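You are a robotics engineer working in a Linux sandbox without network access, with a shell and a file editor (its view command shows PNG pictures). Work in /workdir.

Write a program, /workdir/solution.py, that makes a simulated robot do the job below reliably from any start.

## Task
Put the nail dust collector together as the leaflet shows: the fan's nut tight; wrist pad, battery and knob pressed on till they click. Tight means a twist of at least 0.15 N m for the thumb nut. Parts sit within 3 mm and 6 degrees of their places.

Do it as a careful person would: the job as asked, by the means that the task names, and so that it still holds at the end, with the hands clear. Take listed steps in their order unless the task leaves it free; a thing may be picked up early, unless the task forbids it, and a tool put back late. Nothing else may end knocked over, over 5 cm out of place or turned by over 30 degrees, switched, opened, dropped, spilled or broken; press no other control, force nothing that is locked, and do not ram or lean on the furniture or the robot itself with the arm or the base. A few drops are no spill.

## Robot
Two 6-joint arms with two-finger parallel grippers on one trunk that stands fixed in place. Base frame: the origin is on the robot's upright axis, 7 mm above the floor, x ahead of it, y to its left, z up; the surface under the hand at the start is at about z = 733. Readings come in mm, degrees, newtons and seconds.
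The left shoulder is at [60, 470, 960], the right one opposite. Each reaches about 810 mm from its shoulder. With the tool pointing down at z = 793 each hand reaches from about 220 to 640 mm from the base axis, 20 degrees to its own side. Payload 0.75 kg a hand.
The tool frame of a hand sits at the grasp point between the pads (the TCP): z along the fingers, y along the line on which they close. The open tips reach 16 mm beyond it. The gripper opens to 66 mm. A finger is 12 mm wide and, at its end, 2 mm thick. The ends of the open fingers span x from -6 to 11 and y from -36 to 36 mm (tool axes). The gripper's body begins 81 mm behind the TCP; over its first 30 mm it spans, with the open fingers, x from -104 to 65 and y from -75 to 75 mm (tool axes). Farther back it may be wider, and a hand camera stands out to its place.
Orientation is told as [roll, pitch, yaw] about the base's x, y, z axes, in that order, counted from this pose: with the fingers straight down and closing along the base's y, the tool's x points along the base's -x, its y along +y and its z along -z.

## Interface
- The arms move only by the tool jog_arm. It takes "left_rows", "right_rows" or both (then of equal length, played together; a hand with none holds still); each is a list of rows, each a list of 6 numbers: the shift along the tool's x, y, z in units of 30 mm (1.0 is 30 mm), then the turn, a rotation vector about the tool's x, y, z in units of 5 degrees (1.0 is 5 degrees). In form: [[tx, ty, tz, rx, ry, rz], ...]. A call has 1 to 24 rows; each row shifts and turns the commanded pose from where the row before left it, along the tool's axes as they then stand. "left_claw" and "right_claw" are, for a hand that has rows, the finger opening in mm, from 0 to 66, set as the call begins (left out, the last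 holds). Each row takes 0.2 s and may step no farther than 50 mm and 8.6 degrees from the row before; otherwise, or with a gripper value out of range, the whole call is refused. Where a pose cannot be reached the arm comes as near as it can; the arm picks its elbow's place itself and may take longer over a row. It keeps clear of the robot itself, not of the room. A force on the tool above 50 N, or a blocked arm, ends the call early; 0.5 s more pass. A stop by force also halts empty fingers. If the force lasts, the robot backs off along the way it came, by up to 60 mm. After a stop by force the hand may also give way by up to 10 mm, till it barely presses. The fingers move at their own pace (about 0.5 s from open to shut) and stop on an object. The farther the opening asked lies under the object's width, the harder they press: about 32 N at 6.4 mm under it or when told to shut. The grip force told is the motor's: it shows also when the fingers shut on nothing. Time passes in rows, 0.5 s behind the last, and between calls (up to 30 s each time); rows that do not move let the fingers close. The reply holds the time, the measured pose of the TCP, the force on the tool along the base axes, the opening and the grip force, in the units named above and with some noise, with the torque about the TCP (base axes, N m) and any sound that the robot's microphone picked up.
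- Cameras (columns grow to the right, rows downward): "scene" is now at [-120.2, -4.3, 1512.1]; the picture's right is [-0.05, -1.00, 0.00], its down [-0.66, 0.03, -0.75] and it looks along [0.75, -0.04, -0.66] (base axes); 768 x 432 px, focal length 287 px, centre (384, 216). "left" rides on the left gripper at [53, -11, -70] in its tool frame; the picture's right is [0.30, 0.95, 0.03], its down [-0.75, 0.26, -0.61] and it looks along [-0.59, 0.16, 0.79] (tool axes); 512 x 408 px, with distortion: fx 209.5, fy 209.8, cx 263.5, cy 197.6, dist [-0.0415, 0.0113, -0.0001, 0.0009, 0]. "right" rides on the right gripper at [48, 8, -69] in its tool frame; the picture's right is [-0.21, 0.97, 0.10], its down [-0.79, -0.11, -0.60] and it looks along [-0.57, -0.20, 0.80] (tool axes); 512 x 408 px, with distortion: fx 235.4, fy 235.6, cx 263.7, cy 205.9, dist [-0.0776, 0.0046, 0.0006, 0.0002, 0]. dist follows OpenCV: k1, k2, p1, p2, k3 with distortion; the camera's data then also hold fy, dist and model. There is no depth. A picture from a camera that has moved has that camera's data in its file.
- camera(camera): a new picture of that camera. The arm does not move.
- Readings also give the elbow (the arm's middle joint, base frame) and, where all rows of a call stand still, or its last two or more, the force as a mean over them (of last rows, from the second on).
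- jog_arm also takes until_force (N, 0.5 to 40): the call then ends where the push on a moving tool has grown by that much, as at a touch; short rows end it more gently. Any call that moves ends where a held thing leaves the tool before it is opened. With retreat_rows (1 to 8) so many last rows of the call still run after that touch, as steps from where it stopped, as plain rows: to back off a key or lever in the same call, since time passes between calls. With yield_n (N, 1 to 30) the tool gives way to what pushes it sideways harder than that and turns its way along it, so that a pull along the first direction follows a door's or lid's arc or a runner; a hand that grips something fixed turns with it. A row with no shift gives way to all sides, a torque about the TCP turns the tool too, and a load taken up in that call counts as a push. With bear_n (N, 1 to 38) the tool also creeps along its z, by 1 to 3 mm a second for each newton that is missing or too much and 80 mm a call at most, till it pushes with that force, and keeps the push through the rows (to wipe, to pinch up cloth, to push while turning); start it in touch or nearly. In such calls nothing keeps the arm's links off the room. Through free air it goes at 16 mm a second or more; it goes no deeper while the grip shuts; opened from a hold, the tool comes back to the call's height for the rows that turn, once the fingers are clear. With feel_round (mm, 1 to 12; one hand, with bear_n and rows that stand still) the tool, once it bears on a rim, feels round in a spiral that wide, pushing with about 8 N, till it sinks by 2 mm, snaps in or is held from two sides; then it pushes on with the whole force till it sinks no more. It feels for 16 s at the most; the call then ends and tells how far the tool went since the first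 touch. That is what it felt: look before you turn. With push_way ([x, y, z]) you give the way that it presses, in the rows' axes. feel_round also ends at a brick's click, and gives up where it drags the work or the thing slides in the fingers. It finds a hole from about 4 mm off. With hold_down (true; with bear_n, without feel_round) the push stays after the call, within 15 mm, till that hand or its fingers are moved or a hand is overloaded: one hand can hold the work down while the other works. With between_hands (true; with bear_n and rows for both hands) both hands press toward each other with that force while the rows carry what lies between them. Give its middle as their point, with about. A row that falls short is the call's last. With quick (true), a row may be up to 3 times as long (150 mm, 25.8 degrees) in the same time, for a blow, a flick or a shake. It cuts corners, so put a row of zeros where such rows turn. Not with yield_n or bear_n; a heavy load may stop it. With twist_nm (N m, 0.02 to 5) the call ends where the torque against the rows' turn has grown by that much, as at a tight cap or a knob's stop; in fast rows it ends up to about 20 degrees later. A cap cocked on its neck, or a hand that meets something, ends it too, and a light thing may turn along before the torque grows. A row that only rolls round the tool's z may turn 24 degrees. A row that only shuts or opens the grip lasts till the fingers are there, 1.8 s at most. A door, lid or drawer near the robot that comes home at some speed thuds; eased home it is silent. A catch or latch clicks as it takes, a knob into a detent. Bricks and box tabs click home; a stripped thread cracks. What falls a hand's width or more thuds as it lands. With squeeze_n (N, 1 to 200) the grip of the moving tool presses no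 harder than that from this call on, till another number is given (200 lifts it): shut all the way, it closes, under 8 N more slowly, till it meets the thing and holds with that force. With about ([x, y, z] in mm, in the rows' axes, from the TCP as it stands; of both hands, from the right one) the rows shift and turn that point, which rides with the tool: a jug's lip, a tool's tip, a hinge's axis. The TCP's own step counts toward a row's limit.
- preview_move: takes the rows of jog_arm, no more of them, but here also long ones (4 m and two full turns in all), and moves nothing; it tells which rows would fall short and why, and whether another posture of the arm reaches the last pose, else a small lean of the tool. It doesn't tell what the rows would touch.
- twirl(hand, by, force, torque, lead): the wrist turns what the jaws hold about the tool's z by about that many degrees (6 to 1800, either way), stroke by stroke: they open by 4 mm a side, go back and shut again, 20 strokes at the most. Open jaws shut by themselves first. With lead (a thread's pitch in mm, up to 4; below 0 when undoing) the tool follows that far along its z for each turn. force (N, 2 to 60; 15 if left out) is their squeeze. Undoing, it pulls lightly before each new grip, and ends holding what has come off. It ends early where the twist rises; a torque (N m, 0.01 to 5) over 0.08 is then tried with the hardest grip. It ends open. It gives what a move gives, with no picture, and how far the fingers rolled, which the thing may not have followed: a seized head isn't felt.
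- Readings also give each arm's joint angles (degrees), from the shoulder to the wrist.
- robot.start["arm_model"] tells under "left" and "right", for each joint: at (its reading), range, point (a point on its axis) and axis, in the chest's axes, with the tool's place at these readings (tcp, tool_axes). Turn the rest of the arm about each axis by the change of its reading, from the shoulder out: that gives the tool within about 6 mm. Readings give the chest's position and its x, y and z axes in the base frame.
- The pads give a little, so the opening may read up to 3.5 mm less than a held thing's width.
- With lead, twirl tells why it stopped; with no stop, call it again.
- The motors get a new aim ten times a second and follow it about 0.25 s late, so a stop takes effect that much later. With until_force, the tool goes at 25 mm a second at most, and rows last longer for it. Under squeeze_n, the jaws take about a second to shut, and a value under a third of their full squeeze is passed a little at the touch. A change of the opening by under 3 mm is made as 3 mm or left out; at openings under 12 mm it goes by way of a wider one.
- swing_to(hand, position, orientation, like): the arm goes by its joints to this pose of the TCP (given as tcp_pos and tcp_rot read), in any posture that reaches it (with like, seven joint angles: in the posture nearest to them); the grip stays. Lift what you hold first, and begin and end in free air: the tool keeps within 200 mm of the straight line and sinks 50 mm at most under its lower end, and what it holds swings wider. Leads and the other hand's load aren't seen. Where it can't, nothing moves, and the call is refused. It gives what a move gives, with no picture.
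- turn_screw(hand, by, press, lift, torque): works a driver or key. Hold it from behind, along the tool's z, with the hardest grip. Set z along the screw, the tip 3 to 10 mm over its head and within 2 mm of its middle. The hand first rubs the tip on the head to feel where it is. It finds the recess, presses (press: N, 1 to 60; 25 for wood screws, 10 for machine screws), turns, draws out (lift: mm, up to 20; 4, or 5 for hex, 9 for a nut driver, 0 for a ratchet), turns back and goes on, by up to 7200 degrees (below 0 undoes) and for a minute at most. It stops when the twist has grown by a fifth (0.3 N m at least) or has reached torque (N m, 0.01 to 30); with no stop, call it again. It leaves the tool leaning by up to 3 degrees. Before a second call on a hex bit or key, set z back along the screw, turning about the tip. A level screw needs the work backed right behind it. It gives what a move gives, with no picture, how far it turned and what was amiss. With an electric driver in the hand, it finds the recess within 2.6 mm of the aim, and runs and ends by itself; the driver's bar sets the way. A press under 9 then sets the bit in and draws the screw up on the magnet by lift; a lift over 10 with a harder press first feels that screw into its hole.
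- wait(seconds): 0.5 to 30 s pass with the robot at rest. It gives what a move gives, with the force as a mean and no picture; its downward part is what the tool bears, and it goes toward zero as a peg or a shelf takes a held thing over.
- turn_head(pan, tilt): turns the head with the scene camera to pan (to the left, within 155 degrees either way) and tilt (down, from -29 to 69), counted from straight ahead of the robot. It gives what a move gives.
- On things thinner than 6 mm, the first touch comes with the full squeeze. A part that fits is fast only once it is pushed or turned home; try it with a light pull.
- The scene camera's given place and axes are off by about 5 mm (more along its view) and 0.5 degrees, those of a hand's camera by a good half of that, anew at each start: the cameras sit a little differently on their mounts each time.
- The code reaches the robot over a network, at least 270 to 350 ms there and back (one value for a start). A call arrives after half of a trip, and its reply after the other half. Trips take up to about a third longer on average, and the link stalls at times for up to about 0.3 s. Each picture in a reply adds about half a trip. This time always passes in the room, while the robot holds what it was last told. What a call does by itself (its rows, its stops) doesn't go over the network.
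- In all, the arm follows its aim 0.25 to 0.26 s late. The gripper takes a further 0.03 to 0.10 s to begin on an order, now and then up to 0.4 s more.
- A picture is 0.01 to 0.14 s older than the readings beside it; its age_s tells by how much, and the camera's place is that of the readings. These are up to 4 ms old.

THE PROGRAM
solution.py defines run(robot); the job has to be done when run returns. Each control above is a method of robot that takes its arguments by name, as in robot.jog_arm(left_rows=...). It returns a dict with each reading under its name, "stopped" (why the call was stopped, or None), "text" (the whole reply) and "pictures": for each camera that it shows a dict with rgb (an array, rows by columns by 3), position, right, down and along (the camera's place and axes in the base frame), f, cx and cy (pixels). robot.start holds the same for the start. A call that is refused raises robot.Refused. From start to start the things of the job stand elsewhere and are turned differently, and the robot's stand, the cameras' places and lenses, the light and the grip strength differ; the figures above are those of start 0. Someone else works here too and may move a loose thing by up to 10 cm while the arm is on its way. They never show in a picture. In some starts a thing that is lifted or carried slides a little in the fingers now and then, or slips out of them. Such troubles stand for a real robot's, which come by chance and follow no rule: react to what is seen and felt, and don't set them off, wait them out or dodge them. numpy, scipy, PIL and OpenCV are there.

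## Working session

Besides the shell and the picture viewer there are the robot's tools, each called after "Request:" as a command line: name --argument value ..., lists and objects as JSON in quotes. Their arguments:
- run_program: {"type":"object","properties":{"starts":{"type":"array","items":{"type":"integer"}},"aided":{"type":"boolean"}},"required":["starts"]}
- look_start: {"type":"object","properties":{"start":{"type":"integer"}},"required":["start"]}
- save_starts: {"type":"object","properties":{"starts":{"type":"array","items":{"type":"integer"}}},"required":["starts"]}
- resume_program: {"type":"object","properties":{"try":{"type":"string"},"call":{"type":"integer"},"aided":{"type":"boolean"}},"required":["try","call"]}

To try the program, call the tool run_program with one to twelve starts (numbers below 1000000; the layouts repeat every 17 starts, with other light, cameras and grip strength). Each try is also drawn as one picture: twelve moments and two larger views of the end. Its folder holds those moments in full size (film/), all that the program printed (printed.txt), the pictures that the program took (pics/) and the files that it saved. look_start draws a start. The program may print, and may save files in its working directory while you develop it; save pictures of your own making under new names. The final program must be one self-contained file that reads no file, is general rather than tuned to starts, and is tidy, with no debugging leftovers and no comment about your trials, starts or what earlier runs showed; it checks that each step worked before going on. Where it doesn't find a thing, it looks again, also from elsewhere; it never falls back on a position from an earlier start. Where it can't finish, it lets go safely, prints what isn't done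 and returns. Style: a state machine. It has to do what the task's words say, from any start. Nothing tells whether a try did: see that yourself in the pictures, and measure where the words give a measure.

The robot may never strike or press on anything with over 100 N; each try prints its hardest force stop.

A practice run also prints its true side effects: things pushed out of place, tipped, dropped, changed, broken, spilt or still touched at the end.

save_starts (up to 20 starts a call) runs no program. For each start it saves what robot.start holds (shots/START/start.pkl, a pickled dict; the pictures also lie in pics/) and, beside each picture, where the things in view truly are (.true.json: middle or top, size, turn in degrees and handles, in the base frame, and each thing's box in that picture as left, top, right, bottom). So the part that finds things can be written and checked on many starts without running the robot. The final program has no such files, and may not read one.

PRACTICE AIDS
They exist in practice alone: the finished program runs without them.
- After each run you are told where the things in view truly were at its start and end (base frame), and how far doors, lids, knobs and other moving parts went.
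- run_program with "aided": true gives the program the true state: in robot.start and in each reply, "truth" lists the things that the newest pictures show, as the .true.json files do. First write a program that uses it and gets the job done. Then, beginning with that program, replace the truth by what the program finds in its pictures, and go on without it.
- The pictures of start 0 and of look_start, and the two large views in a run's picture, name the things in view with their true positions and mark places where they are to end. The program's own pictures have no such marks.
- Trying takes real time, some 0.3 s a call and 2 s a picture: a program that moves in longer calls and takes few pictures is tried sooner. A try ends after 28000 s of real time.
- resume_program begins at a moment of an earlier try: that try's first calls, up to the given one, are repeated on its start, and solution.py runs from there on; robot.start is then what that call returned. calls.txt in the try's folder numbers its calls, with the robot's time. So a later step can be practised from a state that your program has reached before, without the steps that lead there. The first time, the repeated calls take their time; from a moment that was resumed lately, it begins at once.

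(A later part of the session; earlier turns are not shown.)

```bash
cd /workdir; cat src/f_arm.py src/g_bench.py
```

```text
# ---------------------------------------------------------------- moving an arm

class Setback(Exception):
    """A step that did not work out, and from which the job can go on another way."""


class Arm:
    """Drives one arm by its joints.

    The joints stick and rest off their aim. Coming in along the same short run-up makes that offset (lag)
    repeat, so that it can be measured and aimed off; and a joint that is left alone stays where it is."""
    RUN_UP = np.array([0.8, -4.2, -1.5, -1.3, 1.3, 1.3])
    SCATTER = np.array([0.1, 0.15, 0.2, 0.1, 0.13, 0.13])  # by how much a joint misses after its run-up
    SINKING = np.array([0.0, 0.25, 0.55, 0.1, -0.25, -0.1])  # where the joints rest from their aim after a small move down
    STIFFNESS = np.array([4.5, 4.5, 5.0, 2.0, 2.0, 2.0])  # N m per degree

    def __init__(self, robot, side, calibration):
        self.robot, self.side, self.calibration = robot, side, calibration
        self.home = backward(side, shift(300, 450 * np.sign(SHOULDERS[side][1]), 1050) @ turn(y=180))
        self.lags = np.array([self.trail(self.home, -self.RUN_UP)] * 2)
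        self.clicked = False
        self.first_shot = robot.start['pictures'][side]
        self.read(robot.start)
        self.lose_aim()

    def read(self, reply):
        self.joints = backward(self.side, read_pose(reply[self.side + '_tcp_pos'], reply[self.side + '_tcp_rot']))
        self.opening = max(0.0, reply[self.side + '_grip_width'])
        self.force = np.array(reply[self.side + '_wrist_force'])
        self.clicked |= any(sound in reply['text'].partition('heard')[2] for sound in ('click', 'snap'))

    def lose_aim(self):
        """After a move that ended by itself, the pose that the motors aim at is only roughly known."""
        self.aim, self.aim_known = self.joints, False

    @property
    def tool(self):
        return self.calibration.tool(self.side, self.joints)

    def solve(self, tools):
        return self.calibration.joints(self.side, tools)

    def shot(self):
        return self.robot.camera(camera=self.side)['pictures'][self.side]

    def look(self):
        return self.calibration.picture(self.side, self.joints, self.shot(), self.opening)

    def swing(self, joints):
        pose, sign = forward(self.side, joints), -np.sign(SHOULDERS[self.side][1])
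        self.read(self.robot.swing_to(hand=self.side, position=pose[:3, 3].tolist(), orientation=np.array(pose_angles(pose)).tolist(),
                                      like=np.insert(joints * (sign, 1, 1, sign, 1, sign), 2, 0).tolist()))
        self.aim, self.aim_known = joints, True
        if np.abs(self.joints - joints).max() > 6:
            self.lose_aim()
            raise Setback('the arm did not get there')

    def jog(self, rows, **options):
        reply = self.robot.jog_arm(**{self.side + '_rows': rows}, **options)
        self.read(reply)
        return reply

    def follow(self, waypoints, pace=30.0, opening=None, pause=1):
        """Moves the aim through these joint angles by at most `pace` mm a row."""
        poses = [forward(self.side, self.aim)]
        for start, end in zip([self.aim] + waypoints, waypoints):
            for count in itertools.count(1):
                leg = [forward(self.side, joints) for joints in np.linspace(start, end, count + 1)]
                steps = np.array([between(*pair) for pair in zip(leg, leg[1:])])
                if length(steps[:, :3]).max() <= pace and length(steps[:, 3:]).max() <= 8.4:
                    break
            poses += leg[1:]
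        rows = [(between(*pair) / (30, 30, 30, 5, 5, 5)).tolist() for pair in zip(poses, poses[1:])] + [[0.0] * 6] * pause
        claw = {} if opening is None else {self.side + '_claw': float(np.clip(opening, 0, 66))}
        for first in range(0, len(rows), 24):
            reply = self.jog(rows[first:first + 24], **claw)
            if reply['stopped'] or 'out of reach' in reply['text']:
                self.lose_aim()
                raise Setback(reply['stopped'] or 'out of reach')
        self.aim = ([self.aim] + waypoints)[-1]

    def grip(self, opening):
        self.follow([], opening=opening, pause=5)

    def slide(self, vector, pace=8.0):
        """Moves the tool along a straight line."""
        shares = np.linspace(0, 1, math.ceil(length(vector) / 20) + 1)[1:]
        self.glide([self.solve(shift(*np.multiply(vector, share)) @ self.tool) for share in shares], pace)

    def trail(self, joints, heading):
        """About how far the joints rest from their aim after a move in these directions."""
        reach = length((forward(self.side, joints)[:3, 3] - SHOULDERS[self.side])[:2])
        return np.where(np.less(heading, 0), (0.15, reach / 205, 1.0, 0.15, 0.3, 0.15), (-0.15, 0.3, -0.1, -0.25, -0.25, -0.15))

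    def glide(self, waypoints, pace=8.0, opening=None):
        """Takes the joints themselves through the waypoints, with the aim running ahead of them."""
        aims, at = [], self.joints
        offset = np.clip(at - self.aim, self.trail(at, 1), self.trail(at, -1))
        for goal in np.clip(waypoints, JOINT_RANGE[0] - 2, JOINT_RANGE[1] + 2):
            before, offset = offset, np.where(np.abs(goal - at) > 0.15, self.trail(goal, goal - at), offset)
            aims += [at - offset] * int(np.abs(offset - before).max() > 0.35) + [goal - offset]
            at = goal
        self.follow(aims, pace, opening)

    def motion(self, point):
        """For each joint, how a degree of it shifts a point that rides with the tool, and turns the tool."""
        local = inverse(self.tool) @ shift(*point)
        return np.array([between(shift(*point), self.calibration.tool(self.side, self.joints + step) @ local)
                         for step in np.eye(6) * 0.1]) * 10

    def settle(self, goal, point, tolerance):
        """Corrects the joints that promise most, again and again, till the tool is at the goal.

        tolerance: how far the point may be off sideways and in height, and the tool in tilt and in yaw."""
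        scale, local = np.array(tolerance)[[0, 0, 1, 2, 2, 3]], inverse(goal) @ shift(*point)
        for attempt in range(12):
            miss = between(shift(*point), self.tool @ local) / scale
            if length(miss) < 1 + attempt / 10:
                break
            if attempt > 5 and length(miss[:3] * scale[:3]) > 6:
                raise Setback('something is in the way')
            slopes, options = (self.motion((self.tool @ local)[:3, 3]) / scale).T, []
            for moved in np.array([*itertools.product((0, 1), (0,), *[(0, 1)] * 4), (1,) * 6][1:]):
                change = -np.linalg.pinv(slopes * moved) @ miss
                options.append((length(miss + slopes @ change) ** 2 + np.square(slopes * moved * self.SCATTER).sum() / 2, moved, change))
            _, moved, change = min(options, key=lambda option: option[0])
            lag = self.lags[moved[1]]
            aim = np.where(moved, self.joints + change - lag, self.aim)
            self.follow([aim + self.RUN_UP * moved * share for share in ((1, 1, 0.6, 0.25, 0) if moved[1] else (1, 1, -0.15, 0))])
            lag[:] = np.clip(lag + np.clip(self.joints - aim - lag, -0.5, 0.5) * moved * 0.4, -0.9, 0.9)
            note('  moved', ''.join(map(str, moved)), between(shift(*point), self.tool @ local))  #DEV
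        note('settled', attempt, miss * scale)  #DEV

    def creep(self, vector, point):
        """Shifts a point that rides with the tool a little way down or aside, by the shoulder and the wrist alone."""
        change = np.linalg.pinv(self.motion(point)[:, [0, 1, 2, 5]].T * (0, 1, 0, 1, 1, 1)) @ (*vector, 0)
        self.follow([self.joints + change + np.clip(change, -0.2, 0.2) * (0, 0, 0, 1, 1, 1) - self.SINKING], 5)

    def descend(self, goal, point, tolerance, height, overshoot):
        """Settles that high over the goal, on the arc along which the shoulder then takes the point there."""
        local = place(inverse(goal), point)
        self.glide([self.solve(shift(z=height + 14) @ goal)], 5)
        way = self.motion(place(self.tool, local))[1, :3]
        way /= way[2]
        self.settle(shift(*way * height) @ goal, point + way * height, tolerance)
        self.creep(way * (point[2] - overshoot - place(self.tool, local)[2]), place(self.tool, local))

    def feel_round(self):
        reply = self.jog([[0.0] * 6] * 4, bear_n=5, feel_round=4, push_way=(-self.tool[2, :3]).tolist())
        note('feel', self.force, reply['text'].split('head pan')[1][20:].replace('\n', ' | ')[:150])  #DEV
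        self.relax()

    def relax(self):
        self.swing(self.joints - (self.trail(self.joints, 1) + self.trail(self.joints, -1)) / 2)

    def roll(self, angle, step=24.0, **options):
        """Turns the last joint alone to that angle; tells whether it got there without a stop."""
        count = math.ceil(abs(angle - self.aim[5]) / step + 0.01)
        reply = self.jog([[0.0] * 5 + [float(angle - self.aim[5]) / count / 5]] * count, **options)
        note('roll', angle, options, self.joints[5], np.array(reply[self.side + '_moment']) * 100, self.opening, reply['text'].split('head pan')[1][20:].replace('\n', ' | ')[:150]) if options else None  #DEV
        self.aim = np.r_[self.aim[:5], angle]
        if reply['stopped']:
            self.relax()
        return not reply['stopped']

    def strain(self, force, point, aside=(0, 0)):
        """Aims so that the tool, moved aside from where it is, pushes straight down with that force at a point in its own frame."""
        motion = self.motion(place(self.tool, point))[:, 2]
        slack = self.trail(self.joints, -motion) * (np.abs(motion) > 0.7)
        self.follow([self.solve(shift(*aside) @ self.tool) - slack - np.degrees(motion * force) / 1000 / self.STIFFNESS], 3)

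    def push(self, point, most, depth=np.inf):
        """Pushes down ever harder and against any drift, till there is a click or the point has sunk that deep or slides off."""
        first, tip = self.tool, (0, 0, TIP)
        for force in [*range(6, most + 1, 5)] + [most] * 2 * (most > 0):
            sunk, drift = (place(first, point) - place(self.tool, point))[2], (place(self.tool, tip) - place(first, tip))[:2]
            if self.clicked or sunk > depth or length(drift) > 6:
                break
            self.strain(force, point, -2 * drift)
            note('  push', force, self.force, place(self.tool, tip) - place(first, tip), self.clicked)  #DEV
        self.relax()


# ---------------------------------------------------------------- the bench

def hand_cloud(opening):
    """Points on the fingers, and round the gripper's body, its camera and the wrist with some room to spare."""
    sections = np.array(FINGER)[::-1]
    finger = [(np.interp(z, sections[:, 0], sections[:, i]), np.interp(z, sections[:, 0], sections[:, j]) + opening / 2, z)
              for z in (TIP, 4, -8, -20, -32, -48, -64) for i in (1, 2) for j in (3, 4)]
    return np.vstack([finger, np.multiply(finger, (1, -1, 1)), lattice((-110, -80, -118), (70, 80, -75), 45),
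                      lattice((35, -35, -55), (72, 35, -55), 40), lattice((-45, -45, -240), (45, 45, -160), 90)])


def hand_shape(opening):
    """Boxes round the fingers, the gripper's body, its camera and the wrist."""
    finger = hand_cloud(opening)[:28].reshape(7, 4, 3)
    pieces = [np.vstack(finger[i:i + 2]) * (1, side, 1) for i in range(6) for side in (-1, 1)]
    return Shape(*[Box(piece.min(0), piece.max(0)) for piece in pieces], Box((-104, -75, -118), (65, 75, -70)),
                 Box((35, -35, -80), (72, 35, -55)), Box((-45, -45, -240), (45, 45, -118)))


def lying(name, rest):
    """The stance of a part that may lie on the table or on a board."""
    return [(shift(z=0.0 if name == 'base' else BOARD / 2) @ rest.pose, rest.period)]


def opened(mask, size):
    """The mask without what is narrower than so many cells."""
    return cv2.morphologyEx(mask.astype(np.uint8), cv2.MORPH_OPEN, np.ones((size, size))) > 0


class Bench:
    """Where the things are, and where the table is free."""
    LOW, HIGH, PITCH = np.array([200.0, -700.0]), np.array([840.0, 700.0]), 4.0

    def __init__(self):
        self.shapes, self.poses = dict(SHAPES), {}
        self.fitted = []  # the base and what is on it
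        self.fixed = ['base']  # those of them that are known to sit right and cannot spin
        self.overview = None  # the newest picture of the scene camera

    def move(self, name, pose):
        """Notes a new pose; the base and what is fitted to it move as one."""
        change = pose @ np.linalg.inv(self.poses.setdefault(name, pose))
        for other in self.fitted if name in self.fitted else [name]:
            self.poses[other] = change @ self.poses[other]

    def look_of(self, name):
        if name != 'base' or not self.fitted:
            return SHAPES[name]
        return Assembly([(SHAPES[piece], inverse(self.poses['base']) @ self.poses[piece]) for piece in self.fixed])

    def others(self, *names):
        return [(self.shapes[name], pose) for name, pose in self.poses.items() if name not in names]

    def clearance(self, frames, cloud, *ignored):
        """For each frame, how far the cloud placed there stays from the table and from the things."""
        points = cloud @ frames[:, :3, :3].swapaxes(1, 2) + frames[:, None, :3, 3]
        least = np.minimum(5 * (points[..., 2].min(1) + HEIGHT_DOUBT), 40)
        for shape, pose in self.others(*ignored):
            corners = place(pose, shape.cloud())
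            near = ((points > corners.min(0) - 40) & (points < corners.max(0) + 40)).all(2)
            np.minimum.at(least, np.nonzero(near)[0], shape.distance(place(inverse(pose), points[near])))
        return least

    def depth(self, frame, cloud, *ignored):
        """How far the cloud can sink before it meets something."""
        depths = np.arange(0, 400, 2.0)
        return depths[np.argmax(self.clearance(np.array([shift(z=-depth) @ frame for depth in depths]), cloud, *ignored) < 3)]

    def candidates(self, name, screens):
        """Poses at which the overview seems to show the thing, best first, leaving out what the screens explain."""
        shape, eye, found = self.look_of(name), self.overview.eye, []
        blobs = self.specks if name in ('nut', 'knob') else self.things
        for rest, y in itertools.product(PARTS[name].rests, (-430, 0, 430)):
            for score, pose in search(self.overview, shape, lying(name, rest), (520, y), (290, 225), 12):
                inner = (place(pose, shape.cloud()) + shape.middle(pose)) / 2
                ground = inner - (inner - eye) * ((inner[:, 2] - BOARD) / (inner[:, 2] - eye[2]))[:, None]
                taken = [screen.hides(place(inverse(at), ground), place(inverse(at), eye)) for screen, at in screens]
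                if np.mean(np.any(taken, 0)) < 0.5 and self.sample(self.beyond, pose[:3, 3]) < 190:
                    match = fit(shape, pose, [self.overview], (8, 8, 0.1, 0.1, 0.1, 6), (3, 2, 2))
                    outlying = max(pose[0, 3] - self.poses['leaflet'][0, 3] + 80, 0) / 250 + self.sample(self.beyond, pose[:3, 3]) / 600
                    found.append((score + 0.3 * (match.share + self.sample(blobs, ground).mean()) - outlying, match.pose))
        return [pose for _, pose in sorted(found, key=lambda item: -item[0])]

    def changes(self, earlier):
        """Points on the table or the collector where the overview differs from an earlier one."""
        new, old = (picture.plan_view(self.LOW, self.HIGH, self.PITCH, 10)[0] for picture in (self.overview, earlier))
        changed = opened(length(new - old - np.median(new - old, (0, 1))) > 0.3, 3) & (self.beyond < 190)
        points = []
        for cell in cv2.connectedComponentsWithStats(cv2.dilate(changed.astype(np.uint8), np.ones((5, 5))))[3][1:]:
            ground = np.r_[self.LOW + self.PITCH * cell[::-1], 10]
            ray = np.linspace(ground + (self.overview.eye - ground) / 6, ground, 20)
            gaps = [SHAPES[name].distance(place(inverse(self.poses[name]), ray)) for name in self.fitted]
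            points.append(ray[np.argmax(np.min([ray[:, 2], *gaps], 0) < 11)])
        return points

    def survey(self):
        """Seeks everything in the overview."""
        self.poses = {name: self.poses[name] for name in self.fitted}
        self.poses.update({name: self.find_board(name) for name in BOARDS}, trunk=np.eye(4), leaflet=self.find_leaflet())
        self.map_surfaces()
        if self.fitted:
            self.follow_collector()
        for name in ('base', 'yellow filter', 'teal filter', 'duct', 'pad', 'battery', 'nut', 'grille', 'rotor', 'knob'):
            found = [] if name in self.poses else self.candidates(name, self.others())
            if found:
                self.poses[name] = found[0]
        self.map_clutter()
        keep(self.overview.pose, {name: pose for name, pose in self.poses.items() if name in SHAPES})  #DEV

    def follow_collector(self):
        """Moves the collector if the overview shows it clearly better somewhere else."""
        known = self.poses['base']
        matches = [fit(self.look_of('base'), pose, [self.overview], (8, 8, 0.1, 0.1, 0.1, 3), (4, 3, 2, 2))
                   for pose in [known] + self.candidates('base', self.others(*self.fitted))[:3]]
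        best = max(matches, key=lambda match: match.share)
        note('follow', [round(m.share, 2) for m in matches], between(known, best.pose))  #DEV
        if best.share > max(0.55, matches[0].share + 0.08) and length(between(known, best.pose)) > 15:
            self.move('base', best.pose)

    def find_board(self, name):
        shape = SHAPES[name]
        guesses = [pose for _, pose in search(self.overview, shape, [(turn(z=-120), 60)], (470, 310 * BOARDS[name]), (140, 200), 4)]
        return max((fit(shape, pose, [self.overview], (30, 30, 0.1, 0.1, 0.1, 8), (4, 3, 2, 2)) for pose in guesses),
                   key=lambda match: match.share * match.count).pose

    def find_leaflet(self):
        shape = SHAPES['leaflet']
        guesses = [pose for y in (-200, 0, 200) for _, pose in search(self.overview, shape, [(turn(z=-125), 70)], (760, y), (170, 110), 2)]
        return max((fit(shape, pose, [self.overview], (30, 30, 3, 0.3, 0.3, 8)) for pose in guesses),
                   key=lambda match: match.share * match.count).pose

    def map_surfaces(self):
        """Maps how far each cell lies beyond the area that the boards and the leaflet span, and where things cover it."""
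        cells = np.argwhere(np.any([self.footprint(name) for name in (*BOARDS, 'leaflet')], 0))[:, ::-1]
        hull = cv2.convexHull(np.vstack([cells, cells * (1, 0)]).astype(np.int32))
        colours, shown = self.overview.plan_view(self.LOW, self.HIGH, self.PITCH, 0)
        self.beyond = cv2.distanceTransform(cv2.fillConvexPoly(np.ones(shown.shape, np.uint8), hull, 0), cv2.DIST_L2, 5) * self.PITCH
        colours = cv2.GaussianBlur(colours, (0, 0), 0.7)
        brightness, hue = colours.mean(2), colours - colours.mean(2, keepdims=True)
        warmth, inside = hue[..., 0] - hue[..., 2], (self.beyond < 40) & (self.footprint('leaflet', True) == 0)
        wood_hue = np.median(hue[inside & (warmth > np.percentile(warmth[inside], 65))], 0)
        slate_hue = np.median(hue[inside & (warmth < np.percentile(warmth[inside], 30))], 0)
        off_wood, off_slate = (length(hue - other) / length(wood_hue - slate_hue) for other in (wood_hue, slate_hue))
        wood = off_wood < np.where(colours[..., 0] > log_colour(235), 0.6, 0.35)  # where red is overexposed, wood looks paler
        slate = (off_slate < 0.25) & (cv2.morphologyEx(brightness, cv2.MORPH_GRADIENT, np.ones((3, 3))) < 0.1)
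        slate &= brightness < np.median(brightness[inside & slate]) + 0.3
        self.things = opened(~(wood | slate) | ~shown, 3)
        self.specks = self.things & ~opened(self.things, 11)
        self.bulky = opened(~wood, 9)

    def map_clutter(self):
        """Puts boxes round whatever else stands at the far side of the table."""
        unknown = opened(self.bulky & ~np.any([self.footprint(name, True) for name in self.poses], 0), 5)
        unknown[:int((self.poses['leaflet'][0, 3] - 70 - self.LOW[0]) / self.PITCH)], unknown[-1] = False, True
        corners = [self.LOW + self.PITCH * np.array([unknown[:, column:column + 14].any(1).argmax(), column])
                   for column in range(0, unknown.shape[1], 14)]
        self.shapes['clutter'] = Shape(*[Box((x + 6, y, 0), (x + 200, y + 14 * self.PITCH, 75)) for x, y in corners])
        self.poses['clutter'] = np.eye(4)

    def sample(self, layer, points):
        cells = np.clip(np.rint((points[..., :2] - self.LOW) / self.PITCH), 0, np.array(layer.shape) - 1).astype(int)
        return layer[cells[..., 0], cells[..., 1]]

    def footprint(self, name, shadow=False):
        """The cells that the thing covers; with shadow, also those that it hides from the scene camera."""
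        points, eye = place(self.poses[name], SHAPES[name].cloud()), self.overview.eye
        if shadow:
            points = np.vstack([points, eye + (points - eye) * (eye[2] / (eye[2] - points[:, 2:]))])
        return self.cells_under(points, 6 if shadow else 2)

    def cells_under(self, points, rim):
        hull = cv2.convexHull(np.rint((points[:, :2] - self.LOW) / self.PITCH).astype(np.int32)[:, ::-1].copy())
        cells = np.zeros(((self.HIGH - self.LOW) / self.PITCH).astype(int), np.uint8)
        return cv2.polylines(cv2.fillConvexPoly(cells, hull, 1), [hull], True, 1, rim) > 0

    def room(self, height, *lifted):
        """For each cell, how far the table (or, at their height, the boards) is free round it once those things are lifted."""
        free = ~self.things
        for name in sorted(self.poses.keys() & {'leaflet', *PARTS}, key=lambda name: name not in lifted):
            free[self.footprint(name, name in lifted)] = name in lifted
        for name in BOARDS:
            for fixture in SHAPES[name].solids[1:]:
                free &= ~self.cells_under(place(self.poses[name], fixture.cloud()), 2)
        free &= (np.any([self.footprint(name) for name in BOARDS], 0) == (height > 0)) & (self.beyond < 85)
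        return cv2.distanceTransform(np.pad(free, 1).astype(np.uint8), cv2.DIST_L2, 5)[1:-1, 1:-1] * self.PITCH
```

```bash
cd /workdir; cat src/h_planner.py
```

```text
# ---------------------------------------------------------------- planning

Plan = namedtuple('Plan', 'cost arm grasp skew')
# Where a hand may take a part: to its 'seat', to the 'table', or to a place in the 'air' for the other hand, the taker.
# The cost is that of getting it on from there.
Stop = namedtuple('Stop', 'kind pose cost taker', defaults=(None,))
# By how much the closing line may be out of true, about the tool's x and z; the part turns as the fingers shut.
SQUARE = (0, 0)
SKEWS = tuple(itertools.product((0, -7, 7, -14, 14, -21, 21), (0, -15, 15, -30, 30)))
TAKING, LEAVING = 19, 9  # by how much the fingers have to open beyond a part's width
RELAY_COST, HANDOVER_COST = 6.0, 12.0
SMALL_PARTS, LONG_PARTS = ('nut', 'knob', 'battery'), ('pad', 'battery')
HANDY_PLACES = ((300, 0), (350, 150), (350, -150), (420, 400), (420, -400), (560, 250), (560, -250))


def remoteness(bases):
    """The cost of working on a base at these poses."""
    near, far = np.sort([length((bases @ shift(*FAN))[..., :2, 3] - shoulder[:2]) for shoulder in SHOULDERS.values()], 0)
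    return np.maximum(near - 550, 0) / 30 + np.maximum(far - 580, 0) / 40


def dragged(base, pull):
    """The pose of the base after that pull on its shaft; it trails a little."""
    shaft = place(base, (*FAN, 0))
    return shift(*(shaft + pull)) @ turn(z=np.cross(shaft - base[:3, 3], pull)[2] / 400) @ shift(*-shaft) @ base


def open_for(grasp, play):
    return min(66.0, grasp.width + play)


def skewed(grasp, skew):
    lean, twist = skew
    return grasp.pose @ PINCH @ turn(z=twist) @ turn(x=lean) @ shift(z=-abs(lean) * grasp.width / 250) @ inverse(PINCH)


def crowding(givers, taker):
    """For each of the giving hand's grasps, the cost of having the taking hand so near."""
    def gaps(frames, opening, other_opening):
        points = hand_cloud(opening) @ frames[:, :3, :3].swapaxes(1, 2) + frames[:, None, :3, 3]
        return hand_shape(other_opening).distance(points).min(1)

    frames, width = inverse(taker.pose) @ np.array([giver.pose for giver in givers]), max(giver.width for giver in givers)
    gap = np.minimum(gaps(frames, width, taker.width + TAKING), gaps(inverse(frames), taker.width + TAKING, width))
    return np.where(gap > 10, 40 / np.maximum(gap, 10), np.inf)


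class Planner:
    """Chooses arms, grasps, places and paths."""

    def __init__(self, arms, bench):
        self.arms, self.bench = arms, bench

    def tool_costs(self, arm, tools, opening, *ignored, rise=45, spare=5):
        """The cost of working with the tool at each pose: endless where it is out of reach or would collide."""
        flat = tools.reshape(-1, 4, 4)
        room = np.minimum(leeway(arm.solve(flat)), leeway(arm.solve(shift(z=rise) @ flat)))
        costs, reached = np.full(len(flat), np.inf), room > spare
        if reached.any():
            gap = self.bench.clearance(flat[reached], hand_cloud(opening), *ignored)
            costs[reached] = np.where(gap > 1, 12 / room[reached] + 3 / np.maximum(gap, 1), np.inf)
        return costs.reshape(tools.shape[:-2])

    def grasp_costs(self, arm, name, poses, choices, skews=(SQUARE,), spare=5, play=TAKING):
        """Costs by pose of the part, grasp and skew."""
        costs = np.zeros((len(poses), len(choices), len(skews)))
        for width in {grasp.width for grasp in choices}:
            group = [i for i, grasp in enumerate(choices) if grasp.width == width]
            tools = np.reshape(poses, (-1, 1, 1, 4, 4)) @ np.array([[skewed(choices[i], skew) for skew in skews] for i in group])
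            costs[:, group] = self.tool_costs(arm, tools, open_for(choices[group[0]], play), name, spare=spare)
        return costs + np.square(skews) @ (1 / 50, 1 / 100)

    def opening(self, name, grasp, tool, least):
        """How wide the fingers can open round the part without coming near anything else."""
        openings = [open_for(grasp, play) for play in np.linspace(29, least, 5)]
        gaps = np.array([self.bench.clearance(tool[None], hand_cloud(opening), name)[0] for opening in openings])
        return openings[np.argmax(gaps > min(6, gaps[-1] - 0.5))]

    def seats(self, name):
        part = PARTS[name]
        return [self.bench.poses[part.host] @ part.seat @ turn(z=yaw) for yaw in part.turns]

    def seat_stops(self, name):
        return [Stop('seat', pose, 0.0) for pose in self.seats(name)]

    def stop_costs(self, arm, name, stops, choices, spare=5):
        """Costs by stop and grasp."""
        costs = self.grasp_costs(arm, name, [stop.pose for stop in stops], choices, spare=spare, play=LEAVING)[..., 0]
        for row, stop in zip(costs, stops):
            row += stop.cost
            if stop.taker:
                row += np.inf if stop.taker.arm is arm else crowding(choices, stop.taker.grasp)
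        return costs

    def best_stop(self, arm, name, stops, held):
        """The best of the stops for the part as it is held, if any can be reached."""
        if not stops:
            return None
        moves = np.abs(arm.solve(np.array([stop.pose for stop in stops]) @ held.pose) - arm.joints).max(1)
        costs = self.stop_costs(arm, name, stops, [held], spare=0.5)[:, 0] + moves / 100
        return stops[costs.argmin()] if np.isfinite(costs.min()) else None

    def best_pick(self, name, stops, failed):
        """The cheapest way to take the part to one of the stops, unlike the tool poses that have failed if need be."""
        choices, plans = PARTS[name].grasps, [Plan(np.inf, None, None, SQUARE)]
        for arm in self.arms if stops else ():
            costs = self.grasp_costs(arm, name, [self.bench.poses[name]], choices, SKEWS)[0]
            usable = np.flatnonzero(np.isfinite(costs).any(1))
            if len(usable):
                kept = [choices[i] for i in usable]
                extra = [grasp.cost + sum(3 * (length(between(tool, self.bench.poses[name] @ grasp.pose)) < 35) for tool in failed)
                         for grasp in kept]
                costs = costs[usable] + (self.stop_costs(arm, name, stops, kept).min(0) + extra)[:, None]
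                grasp, skew = np.unravel_index(costs.argmin(), costs.shape)
                plans.append(Plan(costs.min(), arm, kept[grasp], SKEWS[skew]))
        return min(plans, key=lambda plan: plan.cost)

    def margins(self, name, poses, room):
        """For each pose, how much of the surface is free round the part."""
        cloud = place(poses[0], SHAPES[name].cloud())
        corners = cloud[cv2.convexHull(np.rint(cloud[:, :2]).astype(np.int32), returnPoints=False)[:, 0]]
        rim = np.vstack([np.linspace(a, b, int(length(b - a) / 12) + 1, False) for a, b in zip(corners, np.roll(corners, 1, 0))])
        points = place(inverse(poses[0]), np.vstack([rim, (rim[::3] + rim.mean(0)) / 2]))
        return self.bench.sample(room, points @ poses[:, :3, :3].swapaxes(1, 2) + poses[:, None, :3, 3]).min(1)

    def free_stops(self, name):
        """Free poses for the part on the table or a board, in easy reach of one arm or of both, each with a cost."""
        surfaces = [(self.bench.room(height, name), height, cost) for height, cost in ((0, 0), (BOARD, 1.5))]
        spots, stops = np.array([shift(x, y) for x, y in lattice((240, -480), (660, 480), 15)]), []
        for rest, yaw, (room, height, cost) in itertools.product(PARTS[name].rests, range(0, 360, 20), surfaces):
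            poses = spots @ shift(z=height) @ turn(z=yaw) @ rest.pose
            margins = self.margins(name, poses, room)
            poses, costs = poses[margins > 7], cost + 20 / margins[margins > 7]
            for best in {(costs + length(poses[:, :2, 3] - handy) / 80).argmin() for handy in HANDY_PLACES if len(poses)}:
                stops.append(Stop('table', poses[best], costs[best] + rest.cost))
        return stops

    def holding_costs(self, name, poses):
        """Costs by arm, pose of the part and grasp."""
        return np.array([self.grasp_costs(arm, name, poses, PARTS[name].grasps, spare=10)[..., 0] for arm in self.arms])

    def meetings(self, name):
        """Poses for the part in free air between the arms."""
        spots = np.array([shift(x, y, 130) for x, y in lattice((330, -90), (450, 90), 30)])
        free = self.bench.clearance(spots, lattice((-90, -150, -60), (90, 150, -60), 30), name)
        spot = spots[np.argmax(free - length(spots[:, :2, 3] - (370, 0)) / 10)]
        return [spot @ shift(z=height) @ turn(z=yaw) @ turn(y=pitch) @ turn(x=roll) for height, yaw, pitch, roll
                in itertools.product((0, 50), range(0, 360, 30), range(-60, 61, 30), range(0, 360, 30))]

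    def air_stops(self, name, poses, holds, onward):
        """For each arm and each grasp with which it may give the part, the best meeting with the other arm."""
        choices, stops = PARTS[name].grasps, {}
        crowded = np.array([crowding(choices, grasp) + grasp.cost for grasp in choices])
        steepness = (np.array(poses)[:, None] @ np.array([grasp.pose for grasp in choices]))[..., 2, 1] ** 2
        for giver, given in itertools.product((0, 1), range(len(choices))):
            taking = holds[1 - giver] + 4 * steepness + onward[1 - giver] + HANDOVER_COST
            totals = taking + crowded[:, given] + holds[giver, :, given, None]
            pose, taken = np.unravel_index(totals.argmin(), totals.shape)
            if np.isfinite(totals.min()):
                plan = Plan(taking[pose, taken] + choices[taken].cost, self.arms[1 - giver], choices[taken], SQUARE)
                stops[giver, pose, taken] = Stop('air', poses[pose], plan.cost, plan)
        return list(stops.values())

    def relay_stops(self, name):
        """Places where the part can change from one grasp to another, each with the cost of getting it on to its seat."""
        choices, free, relays = PARTS[name].grasps, self.free_stops(name), []
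        meetings = self.meetings(name) if name in LONG_PARTS else []
        resting, aloft = (self.holding_costs(name, poses) for poses in ([stop.pose for stop in free], meetings))
        for _ in range(3):
            onward = np.array([self.stop_costs(arm, name, self.seat_stops(name) + relays, choices).min(0) for arm in self.arms])
            totals = (resting + onward[:, None] + [grasp.cost for grasp in choices]).min((0, 2)) + RELAY_COST
            relays = [stop._replace(cost=stop.cost + total) for stop, total in zip(free, totals) if np.isfinite(total)]
            relays += self.air_stops(name, meetings, aloft, onward) if meetings else []
        return relays

    def in_the_way(self, base):
        return [name for name in SMALL_PARTS if name in self.bench.poses and name not in self.bench.fitted
                and SHAPES['base'].distance(place(inverse(base) @ self.bench.poses[name], SHAPES[name].cloud())).min() < 22]

    def nut_turners(self, base, spare=5):
        """The arms that can stand upright over the shaft, the one with most leeway first."""
        tools = base @ shift(*FAN, 62) @ np.array([turn(z=yaw) @ turn(y=180) for yaw in (0, 120, 240)])
        room = {arm: leeway(arm.solve(tools)).max() for arm in self.arms}
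        return sorted((arm for arm in room if room[arm] > spare), key=room.get, reverse=True)

    def presser(self, name, point):
        """The arm and the tool's pose, as upright as can be, that put the shut fingertips on the point."""
        tilts, yaws = lattice((-40, 0), (40, 355), 5).T
        tools = np.array([shift(*point) @ turn(z=yaw) @ turn(y=180 + tilt) @ shift(-PAD_MIDDLE + PAD_HALF * np.clip(tilt / 10, -1, 1), 0, -TIP)
                          for tilt, yaw in zip(tilts, yaws)])
        costs = np.array([self.tool_costs(arm, tools, 0, name, rise=30) + (tilts / 20) ** 2 for arm in self.arms])
        if not np.isfinite(costs.min()):
            raise Setback('no hand reaches it')
        arm, tool = np.unravel_index(costs.argmin(), costs.shape)
        return self.arms[arm], tools[tool]

    def base_stops(self):
        """Free poses to which the base can be slid and at which a hand can turn the nut, the best first."""
        start, room = self.bench.poses['base'], self.bench.room(0, 'base', *SMALL_PARTS)
        pulls = lattice((300, -180, 0), (520, 180, 0), 10) - start[:3, 3] * (1, 1, 0)
        halfway, poses = (np.array([dragged(start, pull * share) for pull in pulls]) for share in (0.5, 1))
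        margins = self.margins('base', poses, room)
        costs = 30 / (margins + 1) + 20 / (self.margins('base', halfway, room) + 4) + remoteness(poses) + length(pulls) / 500
        stops = [Stop('table', poses[i], costs[i] + 3 * len(self.in_the_way(poses[i])))
                 for i in np.flatnonzero(margins > 3) if self.nut_turners(poses[i], 16)]
        return sorted(stops, key=lambda stop: stop.cost)[:60]

    def base_too_far(self):
        """Whether no hand can turn the nut, or the bare base could stand much handier."""
        base = self.bench.poses['base']
        return not self.nut_turners(base, 9) or (
            self.bench.fitted == ['base'] and any(stop.cost < remoteness(base) - 0.5 for stop in self.base_stops()))

    def viewpoint(self, arm, point, distance, sideways=0.0, slant=0, rolls=range(-150, 151, 30), tilt=0, cant=0):
        """Cost and joint angles of a pose from which the hand camera has the point in the free part of its picture."""
        aimed = shift(*point) @ turn(z=bearing(point - SHOULDERS[arm.side])) @ turn(x=cant)
        tools = np.array([aimed @ turn(y=180 - lean) @ turn(z=roll) @ shift(0.2 * distance - 37, sideways, -distance)
                          for lean in range(tilt, 70, 5) for roll in rolls])
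        joints = arm.solve(tools)
        slants = arccos(unit((tools @ (50, 0, -70, 1))[:, :3] - point)[:, 2])
        costs = self.tool_costs(arm, tools, 66, rise=0) + ((slants - slant) / 20) ** 2 + np.abs(joints - arm.joints).max(1) / 200
        costs[self.bench.clearance(tools, hand_cloud(66)) < 22] = np.inf
        return costs.min(), joints[costs.argmin()]

    def path(self, arm, goal, cloud, *ignored):
        """Waypoints to the goal's joint angles that keep the cloud round the tool clear, raised and drawn in as needed."""
        lift, tuck = np.array([0, -1, 0, 0, 1, 0]), np.array([0, -1, 1.8, 0, -0.8, 0])
        start, best = arm.joints, (-np.inf, None)
        for first, last, middle in sorted(itertools.product((0, 4, 9, 15), (0, 4, 9, 15), (0, 15, 35)), key=sum):
            corners = [start + lift * first, (start + goal + lift * (first + last)) / 2 + tuck * middle, goal + lift * last]
            corners = [np.clip(joints, *JOINT_RANGE) for joints in corners] + [goal]
            track = np.vstack([np.linspace(a, b, int(np.abs((b - a) / (2, 2, 3, 6, 6, 9)).max()) + 2)
                               for a, b in zip([start] + corners, corners)])
            tools = np.array([arm.calibration.tool(arm.side, joints) for joints in track])
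            gaps = self.bench.clearance(tools, cloud, *ignored)
            away = [length((tools - end)[:, :3, 3]) + 40 * length((tools - end)[:, :3, 0]) for end in tools[[0, -1]]]
            wanted = np.minimum(32, np.minimum(gaps[0] + 0.4 * away[0], gaps[-1] + 0.4 * away[1]) - 3)
            best = max(best, ((gaps - wanted).min(), corners), key=lambda option: option[0])
            if best[0] >= 0:
                break
        note('path', first, last, middle, best[0]) if best[0] < 0 else None  #DEV
        if best[0] < -22:
            raise Setback('no clear path')
        return best[1]
```

```bash
cd /workdir; sed -n 1,340p src/i_job.py
```

```text
# ---------------------------------------------------------------- the job

# Views of the base from which an arm is calibrated: distance, roll, least tilt, cant and finger opening.
CALIBRATION_VIEWS = ((210, 0, 0, 0, 66), (140, -80, 0, 15, 66), (120, -160, 20, 0, 50), (130, -30, 40, -15, 40),
                     (140, 80, 0, -15, 50), (120, 160, 40, 10, 66), (90, 40, 0, 0, 66))
# How far a pose may be off, along and about x, y and z.
LYING, STANDING = (6, 6, 4, 4, 4, 8), (4, 4, 0.2, 0.05, 0.05, 2)
HELD, SLIPPED = (1, 1, 1, 0.25, 0.25, 0.5), (4, 2, 4, 4, 4, 5)
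# By the way that a part is fastened: how hard it may be pushed while held, and down to what height over its seat.
PUSHES = {None: (21, 1.5), 'screw': (0, 0), 'click': (31, -4)}


def levelled(pose):
    """The pose set flat on the table, unless it is clearly tilted."""
    return shift(*pose[:2, 3]) @ turn(z=bearing(pose[:, 0])) if arccos(pose[2, 2]) < 1.5 else pose


def by_print(pose, expected, picture):
    """The battery's pose, with its top at the end that bears the print, or as expected where neither broad face shows."""
    def evidence(option):
        side = np.sign(place(inverse(option), picture.eye)[1])
        patch = place(option, lattice((-12, 11.4 * side, 42), (12, 11.4 * side, 60), 0.8)).reshape(31, -1, 3)
        if unit(picture.eye - patch.mean((0, 1))) @ option[:3, 1] * side < 0.25 or not picture.shows(picture.pixels(patch)).all():
            return 0.0
        return np.abs(np.diff(log_colour(picture.colours(picture.pixels(patch)))[..., 0], axis=0)).mean() - 0.045

    return max((pose, pose @ shift(z=68.1) @ turn(y=180)), key=lambda option: (evidence(option), option[:3, 2] @ expected[:3, 2]))


class Job:
    """Each state is a method that returns the next one. A Setback leads to recover."""

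    def __init__(self, robot):
        self.robot = robot
        self.calibration = Calibration(robot.start)
        self.arms = [Arm(robot, side, self.calibration) for side in SHOULDERS]
        self.bench = Bench()
        self.planner = Planner(self.arms, self.bench)
        self.to_do = list(PARTS)[1:] + ['grille']  # the loose grille is checked again after all the pressing
        self.fastened = set()
        self.arm, self.name = self.arms[0], 'base'  # the working arm, and the part that it deals with
        self.held = self.kept = None  # the grasps of the working hand and of the other one
        self.plan = self.stops = self.stop = self.lifted_at = None
        self.rounds, self.setbacks, self.tries, self.picks = Counter(), Counter(), 0, []
        self.pictures, self.last_seen, self.scene_error = [], {}, np.zeros(2)
        self.before = None  # the overview from the time when a part was last found

    def run(self, state):
        while state:
            note('==', state.__name__, self.name, self.arm.side); snapshot(self, state)  #DEV
            try:
                state = state()
            except (Setback, self.robot.Refused) as setback:
                print(f'{self.name}: {setback}')
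                note('SETBACK', setback)  #DEV
                self.setbacks[self.name] += 1
                state = self.recover if self.setbacks[self.name] < 20 else self.give_up

    # ---- moving about

    @property
    def part(self):
        return PARTS[self.name]

    def middle(self, name):
        return SHAPES[name].middle(self.bench.poses[name])

    def load(self):
        """Points round the hand and what it holds."""
        return np.vstack([hand_cloud(self.arm.opening), place(inverse(self.held.pose), self.part.shape.cloud())])

    def travel(self, joints, opening=None):
        arm = self.arm
        if not arm.aim_known:
            arm.swing(np.clip(arm.joints + (0, -3, 0, 0, 3, 0), *JOINT_RANGE))
        if self.held:
            arm.glide(self.planner.path(arm, joints, self.load(), self.name), 22)
        else:
            arm.glide(self.planner.path(arm, joints, hand_cloud(max(arm.opening, opening or 0))), 32, opening)

    def use(self, arm):
        """Only one arm is out over the table at a time."""
        if arm is not self.arm:
            self.park()
            self.arm, self.pictures = arm, []

    def park(self):
        if np.abs(self.arm.joints - self.arm.home).max() > 3:
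            self.travel(self.arm.home, 66)

    def release(self):
        self.last_seen[self.name] = self.arm.tool @ inverse(self.held.pose)
        opening, self.held = self.planner.opening(self.name, self.held, self.arm.tool, LEAVING), None
        self.arm.grip(opening)
        self.arm.slide(25 * UP - 25 * self.arm.tool[:3, 2], 12)

    def swap_hands(self):
        """Goes on with the other arm, while this one stays where it is."""
        self.bench.shapes['hand'], self.bench.poses['hand'] = hand_shape(self.arm.opening), self.arm.tool
        self.arm, self.held, self.kept, self.pictures = self.arms[self.arm is self.arms[0]], self.kept, self.held, []

    def step_back(self):
        """Leaves the part to the other hand, and goes on with that."""
        self.arm.grip(self.arm.opening + 25)
        self.held = None
        self.arm.slide(-50 * self.arm.tool[:3, 2])
        self.park()
        self.swap_hands()
        del self.bench.poses['hand']

    # ---- looking

    def look_over_table(self):
        shot = self.robot.camera(camera='scene')['pictures']['scene']
        self.bench.overview = Picture(shot, shift(*-self.scene_error) @ self.calibration.to_work(shot_pose(shot)))

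    def look(self, keeping=0):
        """Takes a picture with the working hand, and keeps so many of the earlier ones."""
        self.pictures = (self.pictures + [self.arm.look()])[-1 - keeping:]
        return self.pictures[-1]

    def face(self, point, distance, sideways, slant, keeping=0):
        """Takes a picture of the point with either hand; tells whether there was a place to take it from."""
        options = [(*self.planner.viewpoint(arm, point, distance, sideways, slant), arm) for arm in self.arms]
        cost, joints, arm = min(options, key=lambda option: option[0] + 2 * (option[2] is not self.arm))
        if np.isfinite(cost):
            self.use(arm)
            self.travel(joints, 66)
            self.look(keeping)
        return np.isfinite(cost)

    def search_views(self, size):
        """Views in which the part may show, the likeliest first, and whether it may have tumbled there."""
        name, bench, shape = self.name, self.bench, self.part.shape
        known = [shape.middle(poses[name]) for poses in (bench.poses, self.last_seen) if name in poses]
        yield from ((point, 95 + size, 35, 15, False) for point in known[:1])
        changes = sorted(bench.changes(self.before or bench.overview), key=lambda point: length(point - known[-1]) if known else 0)
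        for sideways, slant in ((35, 5), (-35, 35)):
            yield from ((point, 105 + size, sideways, slant, True) for point in changes[:3] + known[::-1])
        for pose in bench.candidates(name, bench.others(name, *BOARDS))[1:5]:
            yield shape.middle(pose), 95 + size, 35, 15, False
        for point in lattice((320, -450, 10), (640, 450, 10), 180):
            yield point, 130 + size, -35, 15, False

    def screens(self, *names):
        """What may hide the named things: the rest of the collector, the other hand and what this one holds."""
        bench = self.bench
        found = bench.others(*names, *bench.poses.keys() - {'hand', *bench.fitted})
        if self.held and self.name not in names:
            found.append((self.part.shape, self.arm.tool @ inverse(self.held.pose)))
        return found

    def sight(self, name):
        """The edges by which the thing is known, and what may hide them."""
        return self.bench.look_of(name), self.screens(*self.bench.fixed if name == 'base' else [name])

    def recognise(self, name, near, slack=LYING, tumbled=False):
        """The best match for the part within a hand's length of a point, if it is good enough."""
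        (shape, screens), picture, rests = self.sight(name), self.pictures[-1], PARTS[name].rests
        guesses = [poses[name] for poses in (self.bench.poses, self.last_seen) if name in poses]
        for rest in rests:
            found = [pose for _, pose in search(picture, shape, lying(name, rest), near, 130, 5)]
            guesses += found + [found[0] @ inverse(rest.pose) @ turn(z=yaw) @ rest.pose for yaw in range(90, int(rest.period), 90)]
        best = best_fit(shape, guesses, picture, slack, screens)
        if tumbled and best.share * best.count < 0.75 * len(shape.seen_from(best.pose, picture.eye)[0]):
            top = self.bench.look_of('base').cloud()[:, 2].max() * (length((near - self.middle('base'))[:2]) < 200)
            heights = np.arange(10, top + np.ptp(shape.cloud(), 0).max() / 2 + 10, 22)
            guesses = [best.pose, search_tumbled(picture, shape, rests, near, heights, screens).pose]
            best = best_fit(shape, guesses + (self.planner.seats(name)[:4] if name != 'base' else []), picture, slack, screens)
        if name == 'battery':
            best = best._replace(pose=by_print(best.pose, self.last_seen.get(name, best.pose), picture))
        whole = len(shape.seen_from(best.pose, picture.eye)[0])
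        note('recognise', name, best.share, best.count, whole, between(np.eye(4), best.pose), 'moved', length(best.pose[:2, 3] - near[:2]), tumbled); keep(picture.pose, {name: best.pose})  #DEV
        return best if best.share > 0.55 and best.count > min(0.45 * whole, 110) else None

    def track(self, name, slack, may_hide=True):
        """Refines a known pose; tells whether the newest picture still shows the thing near it."""
        (shape, screens), pose, picture = self.sight(name), self.bench.poses[name], self.pictures[-1]
        match = fit(shape, pose, [picture], slack, (6, 4, 3, 2, 2), screens)
        first = match.share  #DEV
        if match.count < 25:
            note('track', name, 'hidden', match.count)  #DEV
            return may_hide and (len(self.pictures) > 1 or match.share > 0.7)
        if match.count > min(75, len(shape.seen_from(pose, picture.eye)[0]) / 2):
            match = best_fit(shape, [pose, match.pose], picture, slack, screens)
            if match.share < 0.75:
                guesses = [shift(*offset) @ pose @ turn(z=yaw) for offset in np.vstack([ring(4) * 6, ring(8) * 13]) for yaw in (-4, 4)]
                other = best_fit(shape, guesses, picture, slack, screens)
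                match = other if other.share > max(0.55, match.share + 0.08) else match
            if match.share > 0.5 and length(between(pose, match.pose)[:3]) > 4:
                self.pictures = [picture]
            pose = match.pose
        joint = fit(shape, pose, self.pictures, slack if tilt_of(pose) > 0.7 else level(slack), (5, 3, 2, 2), screens)
        note('track', name, first, match.share, match.count, 'all', joint.share, joint.count, between(self.bench.poses[name], joint.pose)); keep(picture.pose, {name: joint.pose})  #DEV
        if match.share > 0.5:
            self.bench.move(name, by_print(joint.pose, self.bench.poses[name], picture) if name == 'battery' else joint.pose)
        return match.share > 0.5

    def track_neighbours(self):
        """Refines the poses of the boards and the loose things round the part."""
        for name in (self.bench.poses.keys() & {*BOARDS, *PARTS}) - {self.name, *self.bench.fitted}:
            match = fit(SHAPES[name], self.bench.poses[name], self.pictures, level(LYING), (12, 9, 6, 4, 3, 2, 2))
            note('  near', name, match.share, match.count, between(self.bench.poses[name], match.pose)) if match.count > 40 else None  #DEV
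            if match.share > 0.6 and match.count > 40:
                self.bench.move(name, match.pose)

    def track_collector(self, host):
        """Refines the collector's pose, at last by the host alone, and seeks it if it has moved."""
        bench = self.bench
        if not self.track('base', STANDING):
            match = self.recognise('base', bench.poses['base'][:3, 3], level(LYING))
            if not match or match.share < 0.58 or match.count < 100:
                raise Setback('the collector is not where it was')
            self.pictures = self.pictures[-1:]
            bench.move('base', levelled(match.pose))
        match = fit(SHAPES[host], bench.poses[host], self.pictures, (1, 1, 0.2, 0.05, 0.05, 0.5), (3, 2, 2), self.screens(host))
        note('  host', host, match.share, match.count, between(bench.poses[host], match.pose))  #DEV
        if match.share > 0.5:
            bench.move(host, match.pose)
        bench.move('base', levelled(bench.poses['base']))

    def gripping(self):
        return bool(self.held) and max(1.2, self.held.width - 6) < self.arm.opening < 1.15 * self.held.width + 3

    def check_grip(self):
        if not self.gripping():
            raise Setback('it is not in the fingers')

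    def measure_hold(self):
        """Finds how the part sits in the fingers: as it did, unless it fits clearly better another way."""
        self.check_grip()
        pose, pinch, screens = self.arm.tool @ inverse(self.held.pose), self.arm.tool @ PINCH, self.screens(self.name)
        best = fit(self.part.shape, pose, self.pictures[-1:], HELD, (6, 4, 3, 2, 2), screens, pinch)
        to_beat = best.share + 0.03 + 5 / max(best.count, 20)
        how = 'kept'; first = best.share  #DEV
        for lean, swing in sorted(itertools.product((0, -6, 6, -12, 12), (0, -6, 6, -15, 15, -28, 28)), key=length):
            match = fit(self.part.shape, pinch @ turn(lean, swing) @ inverse(pinch) @ pose, self.pictures[-1:], SLIPPED,
                        (20, 14, 11, 8, 6, 4, 3, 2, 2), screens, pinch)
            score = match.share - np.abs(between(pinch, match.pose @ inverse(pose) @ pinch)[3:5]) @ (0.008, 0.003)
            if score > to_beat:
                best, to_beat = match, score
                how = lean, swing  #DEV
            if best.share > 0.68:
                break
        note('hold', how, first, best.share, best.count, between(self.held.pose, inverse(best.pose) @ self.arm.tool), 'w', self.arm.opening); keep(self.pictures[-1].pose, {self.name: best.pose})  #DEV
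        self.held = self.held._replace(pose=inverse(best.pose) @ self.arm.tool)
        self.bench.move(self.name, best.pose)

    def best_stop(self, stops):
        return self.planner.best_stop(self.arm, self.name, stops, self.held)

    def seat_tool(self):
        """The tool's pose that puts the held part on its seat."""
        stop = self.best_stop(self.planner.seat_stops(self.name))
        if not stop:
            raise Setback('it cannot be seated as it is held')
        return stop.pose @ self.held.pose

    def off_seat(self):
        """The six-vector from the nearest seat to the part."""
        pose = self.arm.tool @ inverse(self.held.pose) if self.held else self.bench.poses[self.name]
        return min((between(seat, pose) for seat in self.planner.seats(self.name)), key=length)

    def in_guide(self):
        """Whether the part is on its seat, or lacks only its fastening."""
        off, part = self.off_seat(), self.part
        return length(off[:2]) < 3 and length(off[3:5]) < 6 and abs(off[5]) < 8 and -5 < off[2] < (part.entry if part.hold else 2.5)

    def lean_in(self):
        """Sets one corner of the part into its guide and slides that corner home, so that the rest can follow."""
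        arm, entry, foot = self.arm, self.part.entry, np.array([*self.part.foot, 0])
        seat, depth, options = self.seat_tool() @ inverse(self.held.pose), min(entry, 5), []
        for side in np.array([*itertools.product((-1, 1), (-1, 1), (0,))]):
            corner, home = side * np.abs(foot), seat[:3, :3] @ (side * np.sign(foot))
            slope = np.clip(np.degrees((depth / 3 + 1.1) / corner[:2]), -10, 10)
            pose = shift(*-2.5 * home) @ seat @ shift(*corner[:2], entry - depth) @ turn(-slope[1], slope[0]) @ shift(*-corner)
            options.append((pose, corner, home))
        pose, corner, home = max(options, key=lambda option: leeway(arm.solve(option[0] @ self.held.pose)))
        arm.descend(pose @ self.held.pose, place(pose, corner), (1, 2, 1, 0.5), depth + 6, 0)
        note('  leant', corner, between(pose, arm.tool @ inverse(self.held.pose)), arm.force)  #DEV
        point = place(arm.tool @ inverse(self.held.pose), corner)
        arm.creep((place(seat, corner) + 2 * home - point) * (1, 1, 0) - 1.5 * UP, point)

    def feel_in(self):
        """Lowers the part straight into its guide, and feels round for that if it meets the rim."""
        arm, entry = self.arm, self.part.entry
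        goal = shift(z=entry) @ self.seat_tool()
        arm.descend(goal, (goal @ inverse(self.held.pose))[:3, 3], (0.6, 2, 1, 1 if len(self.part.turns) < 3 else 10), 5, 4)
        note('  down', self.off_seat(), arm.force, true_rel(self.name))  #DEV
        if self.off_seat()[2] > entry - 2.5:
            arm.feel_round()
            if self.off_seat()[2] < entry - 2.5:
                dragged = (arm.tool - goal) @ inverse(self.held.pose)
                self.bench.move('base', shift(*dragged[:2, 3]) @ self.bench.poses['base'])

    def sink(self, height):
        """Lowers the part along its guide to that height over the seat, or as far as it goes without force."""
        for _ in range(8):
            before = self.off_seat()[2]
            self.arm.glide([self.arm.solve(shift(z=max(before - 7, height - 2)) @ self.seat_tool())], 3)
            note('  sink', self.off_seat(), self.arm.force, true_rel(self.name))  #DEV
            if not height + 1.5 < self.off_seat()[2] < before - 3:
                break
        self.look()
        self.measure_hold()

    def on_rim(self):
        """Whether some of the held part's underside has not got into its guide."""
        off = self.off_seat()
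        return off[2] + np.radians(np.abs(off[[4, 3]])) @ np.abs(self.part.foot or (0, 0)) > max(self.part.entry - 1.5, 3.5)

    # ---- states

    def survey(self):
        for arm in self.arms:
            arm.swing(arm.home)
        self.robot.turn_head(pan=0, tilt=48)
        self.look_over_table()
        self.bench.survey()
        return self.calibrate

    def calibrate(self):
        for arm in sorted(self.arms, key=lambda arm: length((SHOULDERS[arm.side] - self.middle('base'))[:2])):
            self.use(arm)
            for distance, roll, tilt, cant, opening in CALIBRATION_VIEWS:
                cost, joints = self.planner.viewpoint(arm, self.middle('base'), distance, 0, 0, (roll, roll - 20, roll + 20), tilt, cant)
                if not np.isfinite(cost):
                    continue
                self.travel(joints, opening)
                shot = arm.shot()
                self.calibration.add_fingers(arm.side, shot, arm.opening)
                self.pictures = [self.calibration.picture(arm.side, arm.joints, shot, arm.opening)]
                match = self.recognise('base', self.middle('base'), (20, 20, 20, 4, 4, 8))
                if match and match.share > 0.55:
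                    match = fit(SHAPES['base'], match.pose, self.pictures, (20, 20, 20, 4, 4, 8), (3, 2), pivot=match.pose)
                    self.calibration.add_base(arm.side, arm.joints, self.pictures[0], match)
                    self.bench.move('base', self.calibration.bases[-1])
        note('calibrated', self.calibration.table, self.calibration.scale * 208, true('base'))  #DEV
```

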